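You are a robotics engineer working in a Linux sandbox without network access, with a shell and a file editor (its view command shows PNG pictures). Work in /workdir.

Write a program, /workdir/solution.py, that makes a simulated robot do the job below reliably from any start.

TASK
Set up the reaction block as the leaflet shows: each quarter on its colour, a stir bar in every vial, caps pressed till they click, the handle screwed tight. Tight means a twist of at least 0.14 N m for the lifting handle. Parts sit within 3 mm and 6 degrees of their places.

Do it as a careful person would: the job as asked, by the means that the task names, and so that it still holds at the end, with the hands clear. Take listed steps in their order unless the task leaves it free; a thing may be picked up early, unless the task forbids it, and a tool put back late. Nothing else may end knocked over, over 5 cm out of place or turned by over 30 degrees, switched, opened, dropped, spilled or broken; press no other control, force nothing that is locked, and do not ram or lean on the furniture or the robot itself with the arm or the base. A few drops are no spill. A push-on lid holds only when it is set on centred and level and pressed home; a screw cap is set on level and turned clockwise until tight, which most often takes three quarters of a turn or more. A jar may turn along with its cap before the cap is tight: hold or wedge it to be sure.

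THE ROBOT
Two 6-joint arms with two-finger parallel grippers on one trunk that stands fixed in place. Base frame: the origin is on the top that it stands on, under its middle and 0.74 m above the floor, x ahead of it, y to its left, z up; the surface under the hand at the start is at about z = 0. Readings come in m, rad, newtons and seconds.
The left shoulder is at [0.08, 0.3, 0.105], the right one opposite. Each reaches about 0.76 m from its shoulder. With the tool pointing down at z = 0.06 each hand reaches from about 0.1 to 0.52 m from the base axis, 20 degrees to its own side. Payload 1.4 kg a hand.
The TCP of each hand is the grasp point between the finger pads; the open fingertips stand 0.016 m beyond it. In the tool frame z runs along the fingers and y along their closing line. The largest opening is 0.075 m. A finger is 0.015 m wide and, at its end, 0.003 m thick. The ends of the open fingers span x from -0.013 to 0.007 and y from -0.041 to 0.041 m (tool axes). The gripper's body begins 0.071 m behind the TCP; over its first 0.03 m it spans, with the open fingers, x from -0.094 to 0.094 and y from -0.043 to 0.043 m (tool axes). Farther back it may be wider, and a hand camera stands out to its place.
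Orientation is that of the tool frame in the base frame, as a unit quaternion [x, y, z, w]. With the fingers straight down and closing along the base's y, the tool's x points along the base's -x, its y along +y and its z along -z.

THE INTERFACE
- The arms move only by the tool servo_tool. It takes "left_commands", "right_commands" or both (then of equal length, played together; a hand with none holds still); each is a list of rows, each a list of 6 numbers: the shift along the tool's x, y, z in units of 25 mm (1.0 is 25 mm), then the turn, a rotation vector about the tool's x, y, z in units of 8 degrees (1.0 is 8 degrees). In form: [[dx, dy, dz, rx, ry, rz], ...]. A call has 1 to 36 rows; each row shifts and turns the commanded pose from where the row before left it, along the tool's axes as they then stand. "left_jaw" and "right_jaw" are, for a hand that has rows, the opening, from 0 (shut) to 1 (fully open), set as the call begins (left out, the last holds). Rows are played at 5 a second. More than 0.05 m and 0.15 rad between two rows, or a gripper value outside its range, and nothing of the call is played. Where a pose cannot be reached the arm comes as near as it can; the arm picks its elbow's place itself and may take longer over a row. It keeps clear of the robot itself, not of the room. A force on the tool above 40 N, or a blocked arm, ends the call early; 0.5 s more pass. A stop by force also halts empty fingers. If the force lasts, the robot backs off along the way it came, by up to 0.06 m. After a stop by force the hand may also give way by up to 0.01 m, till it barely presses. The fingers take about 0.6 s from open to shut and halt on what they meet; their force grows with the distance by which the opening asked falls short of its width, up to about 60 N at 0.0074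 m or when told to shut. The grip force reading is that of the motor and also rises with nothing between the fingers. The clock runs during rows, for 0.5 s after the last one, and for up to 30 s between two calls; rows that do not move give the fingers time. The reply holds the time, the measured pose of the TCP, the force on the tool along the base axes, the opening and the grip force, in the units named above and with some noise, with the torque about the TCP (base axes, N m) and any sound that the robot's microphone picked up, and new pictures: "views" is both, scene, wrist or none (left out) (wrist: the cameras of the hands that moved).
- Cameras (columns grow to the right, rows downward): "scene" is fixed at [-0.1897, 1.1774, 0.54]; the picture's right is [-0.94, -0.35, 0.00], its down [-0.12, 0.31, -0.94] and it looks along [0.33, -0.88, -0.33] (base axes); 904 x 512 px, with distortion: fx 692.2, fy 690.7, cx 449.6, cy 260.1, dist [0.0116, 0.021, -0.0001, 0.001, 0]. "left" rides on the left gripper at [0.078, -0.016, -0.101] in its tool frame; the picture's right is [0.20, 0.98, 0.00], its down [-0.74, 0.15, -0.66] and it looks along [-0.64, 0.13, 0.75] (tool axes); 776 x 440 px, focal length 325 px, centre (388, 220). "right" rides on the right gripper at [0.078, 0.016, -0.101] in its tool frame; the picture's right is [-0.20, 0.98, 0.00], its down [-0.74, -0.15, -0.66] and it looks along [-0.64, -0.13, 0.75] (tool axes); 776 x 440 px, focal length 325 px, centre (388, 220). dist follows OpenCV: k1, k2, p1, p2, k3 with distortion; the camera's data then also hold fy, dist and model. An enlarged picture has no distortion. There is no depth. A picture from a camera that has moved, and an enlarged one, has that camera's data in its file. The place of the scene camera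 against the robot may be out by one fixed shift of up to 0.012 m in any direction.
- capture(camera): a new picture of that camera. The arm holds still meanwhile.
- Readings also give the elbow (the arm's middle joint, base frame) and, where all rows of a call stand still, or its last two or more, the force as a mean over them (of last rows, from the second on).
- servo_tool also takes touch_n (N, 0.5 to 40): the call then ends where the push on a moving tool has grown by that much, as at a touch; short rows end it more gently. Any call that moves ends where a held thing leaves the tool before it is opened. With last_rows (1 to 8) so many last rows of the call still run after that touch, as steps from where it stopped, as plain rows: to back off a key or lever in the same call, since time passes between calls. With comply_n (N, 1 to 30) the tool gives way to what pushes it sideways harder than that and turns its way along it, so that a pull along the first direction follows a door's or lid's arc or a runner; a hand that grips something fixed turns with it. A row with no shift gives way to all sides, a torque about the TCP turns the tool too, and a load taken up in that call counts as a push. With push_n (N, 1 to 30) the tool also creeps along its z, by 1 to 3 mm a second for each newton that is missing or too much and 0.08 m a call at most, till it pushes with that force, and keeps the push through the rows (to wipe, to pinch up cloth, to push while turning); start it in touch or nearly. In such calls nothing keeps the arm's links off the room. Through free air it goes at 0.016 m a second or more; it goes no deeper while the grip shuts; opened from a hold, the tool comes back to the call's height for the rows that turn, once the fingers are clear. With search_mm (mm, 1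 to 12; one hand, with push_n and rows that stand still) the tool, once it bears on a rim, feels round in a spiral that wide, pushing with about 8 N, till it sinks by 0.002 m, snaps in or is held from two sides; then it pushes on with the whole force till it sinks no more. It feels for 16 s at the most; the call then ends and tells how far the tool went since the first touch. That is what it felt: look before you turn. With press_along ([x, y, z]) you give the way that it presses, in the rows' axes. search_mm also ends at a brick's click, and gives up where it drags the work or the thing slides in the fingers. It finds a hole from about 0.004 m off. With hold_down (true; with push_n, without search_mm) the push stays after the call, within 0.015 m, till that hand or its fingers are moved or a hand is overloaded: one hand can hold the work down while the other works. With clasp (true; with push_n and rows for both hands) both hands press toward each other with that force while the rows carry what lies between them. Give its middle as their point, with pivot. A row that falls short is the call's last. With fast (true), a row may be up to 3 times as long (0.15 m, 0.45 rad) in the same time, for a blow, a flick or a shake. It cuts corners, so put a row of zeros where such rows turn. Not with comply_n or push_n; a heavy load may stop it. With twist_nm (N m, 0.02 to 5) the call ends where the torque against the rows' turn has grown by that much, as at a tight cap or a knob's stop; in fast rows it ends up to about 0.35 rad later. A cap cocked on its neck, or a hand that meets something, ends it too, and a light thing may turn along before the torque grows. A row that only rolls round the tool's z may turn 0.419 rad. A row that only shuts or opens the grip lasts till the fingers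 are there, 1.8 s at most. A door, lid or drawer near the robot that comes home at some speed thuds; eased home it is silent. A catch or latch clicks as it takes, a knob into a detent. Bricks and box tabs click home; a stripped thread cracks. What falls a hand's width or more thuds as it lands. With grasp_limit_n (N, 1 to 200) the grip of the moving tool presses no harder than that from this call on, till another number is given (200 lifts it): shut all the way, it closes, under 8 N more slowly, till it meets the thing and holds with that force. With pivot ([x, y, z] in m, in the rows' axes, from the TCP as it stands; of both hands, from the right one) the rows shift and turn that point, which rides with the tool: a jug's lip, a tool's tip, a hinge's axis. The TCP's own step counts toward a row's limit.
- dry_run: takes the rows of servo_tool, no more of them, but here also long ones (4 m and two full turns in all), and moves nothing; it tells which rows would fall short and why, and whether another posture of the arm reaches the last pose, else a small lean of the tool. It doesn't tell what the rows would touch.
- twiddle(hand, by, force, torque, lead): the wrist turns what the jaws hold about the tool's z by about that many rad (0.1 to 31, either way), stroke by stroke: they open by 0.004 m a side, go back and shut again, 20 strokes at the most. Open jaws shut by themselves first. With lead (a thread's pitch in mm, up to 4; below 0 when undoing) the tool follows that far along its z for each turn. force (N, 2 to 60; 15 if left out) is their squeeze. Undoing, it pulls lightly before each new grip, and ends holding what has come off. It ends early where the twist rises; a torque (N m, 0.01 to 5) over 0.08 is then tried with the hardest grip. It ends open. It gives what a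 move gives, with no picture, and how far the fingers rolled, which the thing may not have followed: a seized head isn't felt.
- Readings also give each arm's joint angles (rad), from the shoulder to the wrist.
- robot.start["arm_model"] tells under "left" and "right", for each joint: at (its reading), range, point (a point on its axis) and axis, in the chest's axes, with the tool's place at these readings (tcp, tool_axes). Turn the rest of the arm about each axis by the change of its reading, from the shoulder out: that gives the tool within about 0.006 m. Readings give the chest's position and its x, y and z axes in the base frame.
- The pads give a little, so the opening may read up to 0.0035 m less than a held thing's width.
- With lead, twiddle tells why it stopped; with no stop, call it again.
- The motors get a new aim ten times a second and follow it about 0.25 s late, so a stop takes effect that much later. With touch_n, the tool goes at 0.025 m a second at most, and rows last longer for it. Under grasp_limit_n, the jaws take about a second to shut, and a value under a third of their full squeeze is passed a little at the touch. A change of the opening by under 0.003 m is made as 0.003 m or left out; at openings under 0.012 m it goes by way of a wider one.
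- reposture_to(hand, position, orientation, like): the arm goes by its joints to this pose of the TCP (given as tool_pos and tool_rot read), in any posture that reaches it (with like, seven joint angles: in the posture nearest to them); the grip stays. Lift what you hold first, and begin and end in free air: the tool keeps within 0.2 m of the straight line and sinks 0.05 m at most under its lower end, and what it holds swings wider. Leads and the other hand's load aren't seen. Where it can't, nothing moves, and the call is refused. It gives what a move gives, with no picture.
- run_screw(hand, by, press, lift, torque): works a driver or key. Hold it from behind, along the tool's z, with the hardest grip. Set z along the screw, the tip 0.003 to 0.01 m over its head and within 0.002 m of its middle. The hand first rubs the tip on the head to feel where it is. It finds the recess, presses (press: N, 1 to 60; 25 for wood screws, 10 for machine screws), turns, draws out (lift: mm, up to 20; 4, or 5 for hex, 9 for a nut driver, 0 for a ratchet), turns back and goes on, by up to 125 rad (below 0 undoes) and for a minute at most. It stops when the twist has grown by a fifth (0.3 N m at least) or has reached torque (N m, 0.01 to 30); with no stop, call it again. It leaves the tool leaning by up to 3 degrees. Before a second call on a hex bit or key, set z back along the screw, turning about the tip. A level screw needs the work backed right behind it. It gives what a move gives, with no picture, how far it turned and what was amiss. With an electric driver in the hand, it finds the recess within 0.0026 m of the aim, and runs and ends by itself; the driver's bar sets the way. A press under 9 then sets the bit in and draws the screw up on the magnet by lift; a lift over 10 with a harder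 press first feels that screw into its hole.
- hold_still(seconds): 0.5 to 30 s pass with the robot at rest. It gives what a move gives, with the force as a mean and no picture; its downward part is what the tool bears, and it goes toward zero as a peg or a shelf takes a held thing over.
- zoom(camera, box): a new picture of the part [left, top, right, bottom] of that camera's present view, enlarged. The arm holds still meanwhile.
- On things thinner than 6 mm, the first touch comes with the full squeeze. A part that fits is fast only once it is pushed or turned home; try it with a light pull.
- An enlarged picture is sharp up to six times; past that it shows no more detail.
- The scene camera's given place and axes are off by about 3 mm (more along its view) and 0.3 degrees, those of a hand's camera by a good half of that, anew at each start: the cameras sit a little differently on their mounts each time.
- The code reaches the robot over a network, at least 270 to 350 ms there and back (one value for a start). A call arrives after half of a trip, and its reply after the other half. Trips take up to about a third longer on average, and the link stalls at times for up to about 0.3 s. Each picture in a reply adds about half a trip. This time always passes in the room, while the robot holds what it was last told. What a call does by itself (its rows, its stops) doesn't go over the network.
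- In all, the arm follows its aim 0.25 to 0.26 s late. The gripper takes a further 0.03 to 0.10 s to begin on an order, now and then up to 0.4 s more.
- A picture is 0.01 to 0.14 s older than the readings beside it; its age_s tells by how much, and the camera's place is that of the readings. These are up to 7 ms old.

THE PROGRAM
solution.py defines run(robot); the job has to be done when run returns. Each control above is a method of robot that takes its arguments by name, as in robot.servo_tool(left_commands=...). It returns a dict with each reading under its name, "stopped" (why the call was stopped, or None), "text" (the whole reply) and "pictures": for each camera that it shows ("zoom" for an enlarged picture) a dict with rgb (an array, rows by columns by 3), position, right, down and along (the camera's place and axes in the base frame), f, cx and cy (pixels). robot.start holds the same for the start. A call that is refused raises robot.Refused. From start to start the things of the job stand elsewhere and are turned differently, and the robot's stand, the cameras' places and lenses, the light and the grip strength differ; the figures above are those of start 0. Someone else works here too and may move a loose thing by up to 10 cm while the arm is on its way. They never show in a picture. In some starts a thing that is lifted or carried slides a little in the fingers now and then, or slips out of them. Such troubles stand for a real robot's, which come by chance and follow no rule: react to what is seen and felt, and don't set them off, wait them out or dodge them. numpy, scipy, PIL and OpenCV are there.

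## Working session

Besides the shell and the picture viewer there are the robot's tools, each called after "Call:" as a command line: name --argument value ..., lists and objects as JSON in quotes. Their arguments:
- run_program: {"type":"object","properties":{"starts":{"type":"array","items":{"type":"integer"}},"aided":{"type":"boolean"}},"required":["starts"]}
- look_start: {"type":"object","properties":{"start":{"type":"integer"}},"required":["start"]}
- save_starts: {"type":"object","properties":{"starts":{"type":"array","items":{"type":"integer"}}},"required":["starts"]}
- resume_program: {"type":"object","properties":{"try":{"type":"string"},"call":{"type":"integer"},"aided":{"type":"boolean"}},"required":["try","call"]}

Start 0 reads:
clock: 0.0
left_tool_pos: [0.3939, 0.2954, 0.1137]
left_tool_rot: [-0.002, 1.0, -0.003, -0.015]
left_force: [0.4, 0.5, -1.4]
left_wrist_torque: [-0.02, -0.01, 0.01]
left_finger_gap: 0.0749
left_grasp_force: 0.1
left_joint angles: [0.009, 0.442, 0.0, 1.335, 1.396, 1.564, 0.012]
left_elbow: [0.1931, 0.299, 0.344]
right_tool_pos: [0.3959, -0.2954, 0.1202]
right_tool_rot: [0.002, 1.0, 0.004, -0.018]
right_force: [0.3, 0.0, -0.3]
right_wrist_torque: [-0.01, -0.03, -0.01]
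right_finger_gap: 0.0749
right_grasp_force: 0.1
right_joint angles: [0.009, 0.459, 0.0, 1.285, 1.435, 1.564, 0.012]
right_elbow: [0.197, -0.299, 0.3421]
chest position: [0.0, 0.0002, 0.1051]
chest axes: [[1.0, 0.0, 0.0], [0.0, 1.0, 0.0], [0.0, 0.0, 1.0]]
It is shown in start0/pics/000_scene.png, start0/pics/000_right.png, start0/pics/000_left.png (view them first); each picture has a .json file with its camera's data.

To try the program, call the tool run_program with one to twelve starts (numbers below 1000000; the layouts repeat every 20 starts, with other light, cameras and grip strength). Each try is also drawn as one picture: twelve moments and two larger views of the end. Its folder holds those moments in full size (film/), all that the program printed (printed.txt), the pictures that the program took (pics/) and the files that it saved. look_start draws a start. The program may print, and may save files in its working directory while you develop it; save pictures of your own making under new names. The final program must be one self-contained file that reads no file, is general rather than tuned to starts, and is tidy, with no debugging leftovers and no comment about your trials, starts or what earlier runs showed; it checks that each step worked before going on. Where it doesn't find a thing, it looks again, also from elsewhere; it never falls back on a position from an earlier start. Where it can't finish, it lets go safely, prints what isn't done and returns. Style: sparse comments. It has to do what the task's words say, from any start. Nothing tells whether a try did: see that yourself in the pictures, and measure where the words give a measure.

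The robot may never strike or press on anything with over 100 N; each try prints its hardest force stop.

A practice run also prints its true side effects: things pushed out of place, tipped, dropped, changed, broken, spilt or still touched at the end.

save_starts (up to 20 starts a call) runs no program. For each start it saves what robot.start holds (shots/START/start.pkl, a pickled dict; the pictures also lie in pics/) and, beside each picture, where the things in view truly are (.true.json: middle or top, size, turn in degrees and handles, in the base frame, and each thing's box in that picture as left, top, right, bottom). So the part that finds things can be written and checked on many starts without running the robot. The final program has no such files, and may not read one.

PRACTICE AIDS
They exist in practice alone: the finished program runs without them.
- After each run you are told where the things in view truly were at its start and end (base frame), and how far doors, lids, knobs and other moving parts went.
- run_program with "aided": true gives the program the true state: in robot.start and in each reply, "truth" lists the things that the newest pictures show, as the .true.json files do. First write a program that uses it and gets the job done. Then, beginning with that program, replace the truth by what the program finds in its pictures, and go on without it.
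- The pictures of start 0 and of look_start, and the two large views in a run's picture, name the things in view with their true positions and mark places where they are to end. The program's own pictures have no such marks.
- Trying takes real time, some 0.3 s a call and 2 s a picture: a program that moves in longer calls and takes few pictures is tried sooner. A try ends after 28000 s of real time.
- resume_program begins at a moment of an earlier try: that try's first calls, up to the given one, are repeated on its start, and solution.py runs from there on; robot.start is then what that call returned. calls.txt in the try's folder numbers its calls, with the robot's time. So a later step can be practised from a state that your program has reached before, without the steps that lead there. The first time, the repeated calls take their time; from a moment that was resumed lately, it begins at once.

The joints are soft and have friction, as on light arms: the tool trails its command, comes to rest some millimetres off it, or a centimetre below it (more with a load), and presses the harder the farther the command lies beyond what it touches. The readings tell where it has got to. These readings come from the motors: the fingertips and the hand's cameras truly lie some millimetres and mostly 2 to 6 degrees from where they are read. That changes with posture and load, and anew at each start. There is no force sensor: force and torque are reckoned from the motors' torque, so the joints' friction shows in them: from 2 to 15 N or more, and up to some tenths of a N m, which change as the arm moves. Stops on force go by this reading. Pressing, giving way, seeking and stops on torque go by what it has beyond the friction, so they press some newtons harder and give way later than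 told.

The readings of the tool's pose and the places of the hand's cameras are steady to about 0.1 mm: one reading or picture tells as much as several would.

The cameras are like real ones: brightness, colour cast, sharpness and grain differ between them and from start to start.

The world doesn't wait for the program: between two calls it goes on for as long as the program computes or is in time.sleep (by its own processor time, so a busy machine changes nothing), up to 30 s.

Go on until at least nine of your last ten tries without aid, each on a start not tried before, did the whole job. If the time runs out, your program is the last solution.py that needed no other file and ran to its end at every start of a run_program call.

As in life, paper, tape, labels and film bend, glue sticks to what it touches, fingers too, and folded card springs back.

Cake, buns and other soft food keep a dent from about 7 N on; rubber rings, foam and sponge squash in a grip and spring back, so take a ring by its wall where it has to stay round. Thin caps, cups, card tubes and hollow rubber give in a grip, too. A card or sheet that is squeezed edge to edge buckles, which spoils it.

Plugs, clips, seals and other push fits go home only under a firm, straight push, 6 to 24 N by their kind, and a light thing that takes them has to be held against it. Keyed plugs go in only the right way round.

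```bash
cd /workdir; ls -laR . | head -50; cat start0/pics/*.json; nproc; free -g; python3 -c "import cv2, scipy, numpy, sys; print(cv2.__version__, scipy.__version__, numpy.__version__, sys.version)"
```

```text
.:
total 16
drwxr-xr-x  4 agent agent 4096 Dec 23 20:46 .
drwxr-xr-x 22 root  root  4096 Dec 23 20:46 ..
drwxr-xr-x  2 agent agent 4096 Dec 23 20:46 pics
drwxr-xr-x  3 agent agent 4096 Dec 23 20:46 start0

./pics:
total 8
drwxr-xr-x 2 agent agent 4096 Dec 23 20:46 .
drwxr-xr-x 4 agent agent 4096 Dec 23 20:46 ..

./start0:
total 12
drwxr-xr-x 3 agent agent 4096 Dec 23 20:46 .
drwxr-xr-x 4 agent agent 4096 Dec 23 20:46 ..
drwxr-xr-x 2 agent agent 4096 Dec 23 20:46 pics

./start0/pics:
total 1596
drwxr-xr-x 2 agent agent   4096 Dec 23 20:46 .
drwxr-xr-x 3 agent agent   4096 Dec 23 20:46 ..
-rw-r--r-- 1 agent agent    192 Jan  1  1970 000_left.json
-rw-r--r-- 1 agent agent 488127 Jan  1  1970 000_left.png
-rw-r--r-- 1 agent agent    201 Jan  1  1970 000_right.json
-rw-r--r-- 1 agent agent 494491 Jan  1  1970 000_right.png
-rw-r--r-- 1 agent agent    273 Jan  1  1970 000_scene.json
-rw-r--r-- 1 agent agent 623043 Jan  1  1970 000_scene.png
{"position": [0.32, 0.2801, 0.2147], "right": [-0.2051, 0.9787, -0.0], "down": [0.7569, 0.1586, 0.6339], "along": [0.6204, 0.13, -0.7734], "f": 325.4, "cx": 388.0, "cy": 220.0, "age_s": 0.048}{"position": [0.3217, -0.2797, 0.2239], "right": [0.2072, 0.9783, -0.0005], "down": [0.7606, -0.1608, 0.6289], "along": [0.6152, -0.1308, -0.7774], "f": 325.4, "cx": 388.0, "cy": 220.0, "age_s": 0.033}{"position": [-0.1897, 1.1774, 0.54], "right": [-0.9351, -0.3544, 0.0], "down": [-0.1185, 0.3127, -0.9424], "along": [0.334, -0.8813, -0.3344], "f": 692.2, "cx": 449.6, "cy": 260.1, "fy": 690.7, "dist": [0.0116, 0.021, -0.0001, 0.001, 0], "model":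 "radial", "age_s": 0.016}2
               total        used        free      shared  buff/cache   available
Mem:               3           0           3           0           0           3
Swap:              0           0           0
4.12.0 1.16.1 2.3.5 3.13.15 (main, Aug  5 2026, 12:25:43) [GCC 15.3.0]
```

View /workdir/start0/pics/000_scene.png

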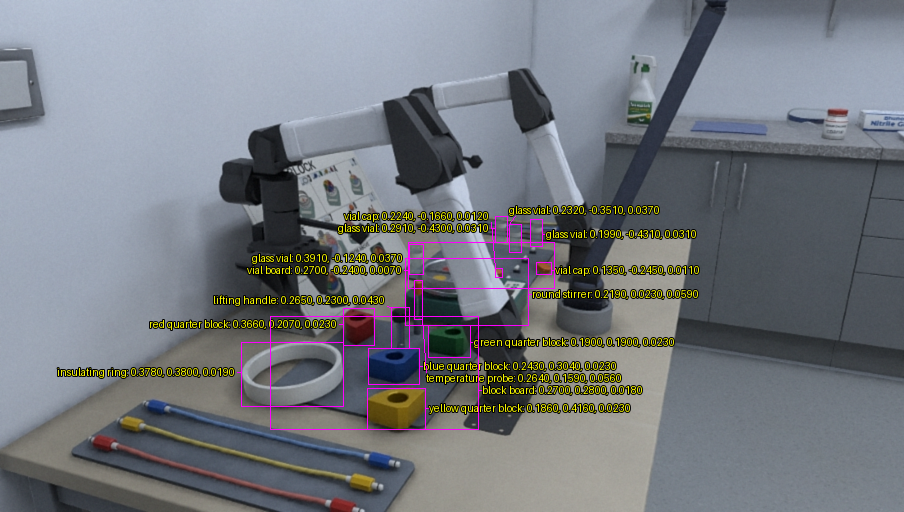

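View /workdir/start0/pics/000_right.png

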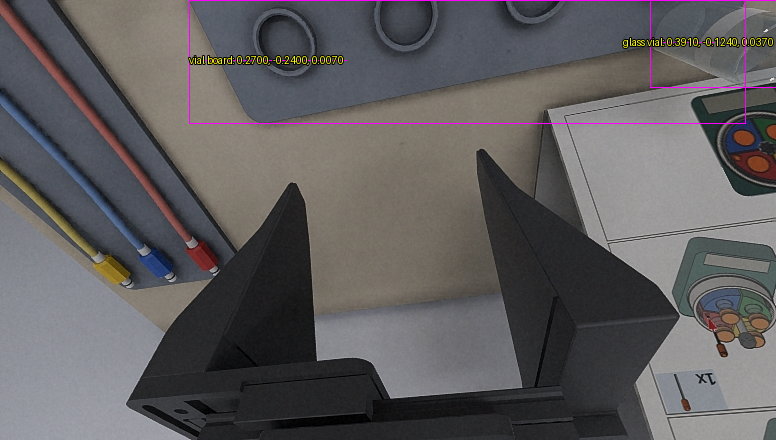

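View /workdir/start0/pics/000_left.png

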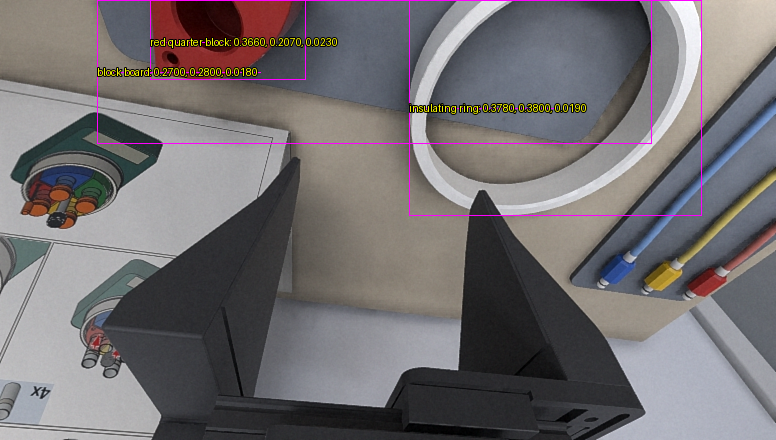

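Call:
save_starts --starts '[0,1,2,3,4,5,6,7,8,9,10,11,12,13,14,15,16,17,18,19]'

```text
shots/0: start.pkl, pics/000_scene.true.json, pics/000_right.true.json, pics/000_left.true.json
shots/1: start.pkl, pics/000_scene.true.json, pics/000_right.true.json, pics/000_left.true.json
shots/2: start.pkl, pics/000_scene.true.json, pics/000_right.true.json, pics/000_left.true.json
shots/3: start.pkl, pics/000_scene.true.json, pics/000_right.true.json, pics/000_left.true.json
shots/4: start.pkl, pics/000_scene.true.json, pics/000_right.true.json, pics/000_left.true.json
shots/5: start.pkl, pics/000_scene.true.json, pics/000_right.true.json, pics/000_left.true.json
shots/6: start.pkl, pics/000_scene.true.json, pics/000_right.true.json, pics/000_left.true.json
shots/7: start.pkl, pics/000_scene.true.json, pics/000_right.true.json, pics/000_left.true.json
shots/8: start.pkl, pics/000_scene.true.json, pics/000_right.true.json, pics/000_left.true.json
shots/9: start.pkl, pics/000_scene.true.json, pics/000_right.true.json, pics/000_left.true.json
shots/10: start.pkl, pics/000_scene.true.json, pics/000_right.true.json, pics/000_left.true.json
shots/11: start.pkl, pics/000_scene.true.json, pics/000_right.true.json, pics/000_left.true.json
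shots/12: start.pkl, pics/000_scene.true.json, pics/000_right.true.json, pics/000_left.true.json
shots/13: start.pkl, pics/000_scene.true.json, pics/000_right.true.json, pics/000_left.true.json
shots/14: start.pkl, pics/000_scene.true.json, pics/000_right.true.json, pics/000_left.true.json
shots/15: start.pkl, pics/000_scene.true.json, pics/000_right.true.json, pics/000_left.true.json
shots/16: start.pkl, pics/000_scene.true.json, pics/000_right.true.json, pics/000_left.true.json
shots/17: start.pkl, pics/000_scene.true.json, pics/000_right.true.json, pics/000_left.true.json
shots/18: start.pkl, pics/000_scene.true.json, pics/000_right.true.json, pics/000_left.true.json
shots/19: start.pkl, pics/000_scene.true.json, pics/000_right.true.json, pics/000_left.true.json
```

Call:
look_start --start 1

```text
clock: 0.0
left_tool_pos: [0.3949, 0.2957, 0.1132]
left_tool_rot: [-0.003, 1.0, -0.003, -0.012]
left_force: [0.0, 0.0, 0.5]
left_wrist_torque: [-0.02, 0.01, -0.01]
left_finger_gap: 0.0749
left_grasp_force: 0.0
left_joint angles: [0.009, 0.44, 0.0, 1.337, 1.389, 1.566, 0.012]
left_elbow: [0.1931, 0.299, 0.3439]
right_tool_pos: [0.3978, -0.2947, 0.1196]
right_tool_rot: [0.001, 1.0, 0.004, -0.014]
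right_force: [-0.2, -0.3, -1.2]
right_wrist_torque: [0.03, -0.03, -0.01]
right_finger_gap: 0.0749
right_grasp_force: 0.1
right_joint angles: [0.009, 0.459, 0.0, 1.285, 1.426, 1.562, 0.01]
right_elbow: [0.197, -0.2992, 0.3421]
chest position: [0.0001, 0.0001, 0.105]
chest axes: [[1.0, 0.0, 0.0], [0.0, 1.0, 0.0], [0.0, 0.0, 1.0]]
pictures: runs/002_start1/pics/000_scene.png, runs/002_start1/pics/000_right.png, runs/002_start1/pics/000_left.png
```

```bash
cd /workdir; ls shots/0 shots/0/pics; cat shots/0/pics/000_scene.true.json; echo; cat shots/0/pics/000_left.true.json; echo; python3 -c "
import pickle
s=pickle.load(open('shots/0/start.pkl','rb'))
for k,v in s.items():
    if k=='pictures':
        for c,p in v.items(): print(c,{a:(b if a!='rgb' else b.shape) for a,b in p.items()})
    else: print(k,v)
"
```

```text
shots/0:
pics
start.pkl

shots/0/pics:
000_left.json
000_left.png
000_left.true.json
000_right.json
000_right.png
000_right.true.json
000_scene.json
000_scene.png
000_scene.true.json
{"time_s": 0.0, "things": [{"name": "round stirrer", "centre": [0.219, 0.023, 0.059], "size": [0.16, 0.205, 0.118], "yaw": -89.0, "tilt": 0, "foot_top_z": [0.0, 0.118], "box": [405, 258, 528, 325]}, {"name": "insulating ring", "centre": [0.378, 0.38, 0.019], "size": [0.15, 0.15, 0.028], "yaw": 174.0, "tilt": 4, "foot_top_z": [-0.002, 0.04], "box": [241, 342, 343, 406]}, {"name": "red quarter block", "centre": [0.366, 0.207, 0.023], "size": [0.059, 0.059, 0.034], "yaw": -11.0, "tilt": 0, "foot_top_z": [0.006, 0.04], "box": [343, 308, 374, 345]}, {"name": "glass vial", "centre": [0.391, -0.124, 0.037], "size": [0.027, 0.026, 0.062], "yaw": -117.0, "tilt": 0, "foot_top_z": [0.006, 0.068], "box": [409, 244, 423, 274]}, {"name": "yellow quarter block", "centre": [0.186, 0.416, 0.023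], "size": [0.059, 0.059, 0.034], "yaw": -96.0, "tilt": 0, "foot_top_z": [0.006, 0.04], "box": [367, 388, 425, 429]}, {"name": "glass vial", "centre": [0.199, -0.431, 0.031], "size": [0.027, 0.026, 0.062], "yaw": -9.0, "tilt": 0, "foot_top_z": [0.0, 0.062], "box": [530, 219, 542, 246]}, {"name": "green quarter block", "centre": [0.19, 0.19, 0.023], "size": [0.059, 0.059, 0.034], "yaw": -90.0, "tilt": 0, "foot_top_z": [0.006, 0.04], "box": [428, 325, 470, 357]}, {"name": "glass vial", "centre": [0.291, -0.43, 0.031], "size": [0.027, 0.026, 0.062], "yaw": 143.0, "tilt": 0, "foot_top_z": [0.0, 0.062], "box": [495, 216, 507, 242]}, {"name": "blue quarter block", "centre": [0.243, 0.304, 0.023], "size": [0.059, 0.059, 0.034], "yaw": -95.0, "tilt": 0, "foot_top_z": [0.006, 0.04], "box": [368, 348, 419, 384]}, {"name": "glass vial", "centre": [0.232, -0.351, 0.037], "size": [0.027, 0.026, 0.062], "yaw": -89.0, "tilt": 0, "foot_top_z": [0.006, 0.068], "box": [509, 224, 521, 252]}, {"name": "temperature probe", "centre": [0.264, 0.159, 0.056], "size": [0.013, 0.013, 0.1], "yaw": -90.0, "tilt": 2, "foot_top_z": [0.006, 0.106], "box": [414, 280, 422, 319]}, {"name": "vial cap", "centre": [0.224, -0.166, 0.012], "size": [0.034, 0.034, 0.012], "yaw": 123.0, "tilt": 0, "foot_top_z": [0.006, 0.018], "box": [495, 268, 502, 277]}, {"name": "vial cap", "centre": [0.135, -0.245, 0.011], "size": [0.034, 0.034, 0.012], "yaw": -152.0, "tilt": 17, "foot_top_z": [-0.002, 0.023], "box": [536, 262, 551, 274]}, {"name": "lifting handle", "centre": [0.265, 0.23, 0.043], "size": [0.028, 0.028, 0.074], "yaw": -90.0, "tilt": 0, "foot_top_z": [0.006, 0.08], "box": [391, 307, 409, 348]}, {"name": "block board", "centre": [0.27, 0.28, 0.018], "size": [0.3, 0.26, 0.036], "yaw": -90.0, "tilt": 0, "foot_top_z":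 [0.0, 0.036], "box": [270, 316, 478, 429]}, {"name": "vial board", "centre": [0.27, -0.24, 0.007], "size": [0.3, 0.26, 0.014], "yaw": -90.0, "tilt": 0, "foot_top_z": [0.0, 0.014], "box": [408, 242, 554, 288]}]}
{"time_s": 0.0, "things": [{"name": "round stirrer", "centre": [0.219, 0.023, 0.059], "size": [0.16, 0.205, 0.118], "yaw": -89.0, "tilt": 0, "foot_top_z": [0.0, 0.118]}, {"name": "insulating ring", "centre": [0.378, 0.38, 0.019], "size": [0.15, 0.15, 0.028], "yaw": 174.0, "tilt": 4, "foot_top_z": [-0.002, 0.04], "box": [409, 0, 701, 215]}, {"name": "red quarter block", "centre": [0.366, 0.207, 0.023], "size": [0.059, 0.059, 0.034], "yaw": -11.0, "tilt": 0, "foot_top_z": [0.006, 0.04], "box": [150, 0, 305, 79]}, {"name": "glass vial", "centre": [0.391, -0.124, 0.037], "size": [0.027, 0.026, 0.062], "yaw": -117.0, "tilt": 0, "foot_top_z": [0.006, 0.068]}, {"name": "yellow quarter block", "centre": [0.186, 0.416, 0.023], "size": [0.059, 0.059, 0.034], "yaw": -96.0, "tilt": 0, "foot_top_z": [0.006, 0.04]}, {"name": "glass vial", "centre": [0.199, -0.431, 0.031], "size": [0.027, 0.026, 0.062], "yaw": -9.0, "tilt": 0, "foot_top_z": [0.0, 0.062]}, {"name": "green quarter block", "centre": [0.19, 0.19, 0.023], "size": [0.059, 0.059, 0.034], "yaw": -90.0, "tilt": 0, "foot_top_z": [0.006, 0.04]}, {"name": "glass vial", "centre": [0.291, -0.43, 0.031], "size": [0.027, 0.026, 0.062], "yaw": 143.0, "tilt": 0, "foot_top_z": [0.0, 0.062]}, {"name": "blue quarter block", "centre": [0.243, 0.304, 0.023], "size": [0.059, 0.059, 0.034], "yaw": -95.0, "tilt": 0, "foot_top_z": [0.006, 0.04]}, {"name": "glass vial", "centre": [0.232, -0.351, 0.037], "size": [0.027, 0.026, 0.062], "yaw": -89.0, "tilt": 0, "foot_top_z": [0.006, 0.068]}, {"name": "temperature probe", "centre": [0.264, 0.159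, 0.056], "size": [0.013, 0.013, 0.1], "yaw": -90.0, "tilt": 2, "foot_top_z": [0.006, 0.106]}, {"name": "vial cap", "centre": [0.224, -0.166, 0.012], "size": [0.034, 0.034, 0.012], "yaw": 123.0, "tilt": 0, "foot_top_z": [0.006, 0.018]}, {"name": "vial cap", "centre": [0.135, -0.245, 0.011], "size": [0.034, 0.034, 0.012], "yaw": -152.0, "tilt": 17, "foot_top_z": [-0.002, 0.023]}, {"name": "lifting handle", "centre": [0.265, 0.23, 0.043], "size": [0.028, 0.028, 0.074], "yaw": -90.0, "tilt": 0, "foot_top_z": [0.006, 0.08]}, {"name": "block board", "centre": [0.27, 0.28, 0.018], "size": [0.3, 0.26, 0.036], "yaw": -90.0, "tilt": 0, "foot_top_z": [0.0, 0.036], "box": [97, 0, 651, 143]}, {"name": "vial board", "centre": [0.27, -0.24, 0.007], "size": [0.3, 0.26, 0.014], "yaw": -90.0, "tilt": 0, "foot_top_z": [0.0, 0.014]}]}
stopped None
text clock: 0.0
left_tool_pos: [0.3939, 0.2954, 0.1137]
left_tool_rot: [-0.002, 1.0, -0.003, -0.015]
left_force: [0.4, 0.5, -1.4]
left_wrist_torque: [-0.02, -0.01, 0.01]
left_finger_gap: 0.0749
left_grasp_force: 0.1
left_joint angles: [0.009, 0.442, 0.0, 1.335, 1.396, 1.564, 0.012]
left_elbow: [0.1931, 0.299, 0.344]
right_tool_pos: [0.3959, -0.2954, 0.1202]
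right_tool_rot: [0.002, 1.0, 0.004, -0.018]
right_force: [0.3, 0.0, -0.3]
right_wrist_torque: [-0.01, -0.03, -0.01]
right_finger_gap: 0.0749
right_grasp_force: 0.1
right_joint angles: [0.009, 0.459, 0.0, 1.285, 1.435, 1.564, 0.012]
right_elbow: [0.197, -0.299, 0.3421]
chest position: [0.0, 0.0002, 0.1051]
chest axes: [[1.0, 0.0, 0.0], [0.0, 1.0, 0.0], [0.0, 0.0, 1.0]]
clock 0.0
left_tool_pos [0.3939, 0.2954, 0.1137]
left_tool_rot [-0.002, 1.0, -0.003, -0.015]
left_force [0.4, 0.5, -1.4]
left_wrist_torque [-0.02, -0.01, 0.01]
left_finger_gap 0.0749
left_grasp_force 0.1
left_joint angles [0.009, 0.442, 0.0, 1.335, 1.396, 1.564, 0.012]
left_elbow [0.1931, 0.299, 0.344]
right_tool_pos [0.3959, -0.2954, 0.1202]
right_tool_rot [0.002, 1.0, 0.004, -0.018]
right_force [0.3, 0.0, -0.3]
right_wrist_torque [-0.01, -0.03, -0.01]
right_finger_gap 0.0749
right_grasp_force 0.1
right_joint angles [0.009, 0.459, 0.0, 1.285, 1.435, 1.564, 0.012]
right_elbow [0.197, -0.299, 0.3421]
chest position [0.0, 0.0002, 0.1051]
chest axes [[1.0, 0.0, 0.0], [0.0, 1.0, 0.0], [0.0, 0.0, 1.0]]
scene {'position': array([-0.1897,  1.1774,  0.54  ]), 'right': array([-0.9351, -0.3544,  0.    ]), 'down': array([-0.1185,  0.3127, -0.9424]), 'along': array([ 0.334 , -0.8813, -0.3344]), 'f': 692.2, 'cx': 449.6, 'cy': 260.1, 'fy': 690.7, 'dist': array([ 0.0116,  0.021 , -0.0001,  0.001 ,  0.    ]), 'model': 'radial', 'age_s': 0.016, 'rgb': (512, 904, 3)}
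right {'position': array([ 0.3217, -0.2797,  0.2239]), 'right': array([ 2.072e-01,  9.783e-01, -5.000e-04]), 'down': array([ 0.7606, -0.1608,  0.6289]), 'along': array([ 0.6152, -0.1308, -0.7774]), 'f': 325.4, 'cx': 388.0, 'cy': 220.0, 'age_s': 0.033, 'rgb': (440, 776, 3)}
left {'position': array([0.32  , 0.2801, 0.2147]), 'right': array([-0.2051,  0.9787, -0.    ]), 'down': array([0.7569, 0.1586, 0.6339]), 'along': array([ 0.6204,  0.13  , -0.7734]), 'f': 325.4, 'cx': 388.0, 'cy': 220.0, 'age_s': 0.048, 'rgb': (440, 776, 3)}
arm_model {'left': {'at': [0.00908, 0.44122, 0.0, 1.33465, 1.39539, 1.56451, 0.01187], 'range': [[-2.58309, 3.01942], [-1.53589, 2.05949], [0.0, 0.0], [0.03491, 3.05433], [-1.53589, 1.53589], [0.03491, 3.10669], [-2.05949, 2.05949]], 'point': [[0.06, 0.3, -0.0409], [0.08, 0.2998, 0.0], [0.08, 0.2998, 0.0], [0.1928, 0.2988, 0.2387], [0.4448, 0.2965, 0.2476], [0.4821, 0.2961, 0.1724], [0.4416, 0.2963, 0.1383]], 'axis': [[0.0, 0.0, -1.0], [0.0091, 1.0, 0.0], [0.0, 0.0, 0.0], [0.0091, 1.0, 0.0], [0.0091, 1.0, 0.0], [0.9995, -0.0091, -0.0299], [0.0299, 0.006, 0.9995]], 'slides': [False, False, False, False, False, False, False], 'tcp': [0.3937, 0.2954, 0.0087], 'tool_axes': [[-0.9996, -0.0027, 0.0299], [-0.0028, 1.0, -0.0059], [-0.0299, -0.006, -0.9995]]}, 'right': {'at': [0.00803, 0.45902, 0.0, 1.28439, 1.43466, 1.56312, 0.01187], 'range': [[-2.58309, 3.01942], [-1.53589, 2.05949], [0.0, 0.0], [0.03491, 3.05433], [-1.53589, 1.53589], [0.03491, 3.10669], [-2.05949, 2.05949]], 'point': [[0.06, -0.3, -0.0409], [0.08, -0.2998, 0.0], [0.08, -0.2998, 0.0], [0.197, -0.2989, 0.2367], [0.4486, -0.2969, 0.2537], [0.4854, -0.2966, 0.1783], [0.4447, -0.2966, 0.1445]], 'axis': [[0.0, 0.0, 1.0], [-0.008, 1.0, 0.0], [0.0, 0.0, 0.0], [-0.008, 1.0, 0.0], [-0.008, 1.0, 0.0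], [-0.9993, -0.008, 0.0365], [-0.0366, 0.0074, -0.9993]], 'slides': [False, False, False, False, False, False, False], 'tcp': [0.3959, -0.2955, 0.0152], 'tool_axes': [[-0.9993, 0.0038, 0.0366], [0.0041, 1.0, 0.0073], [-0.0366, 0.0074, -0.9993]]}}
```

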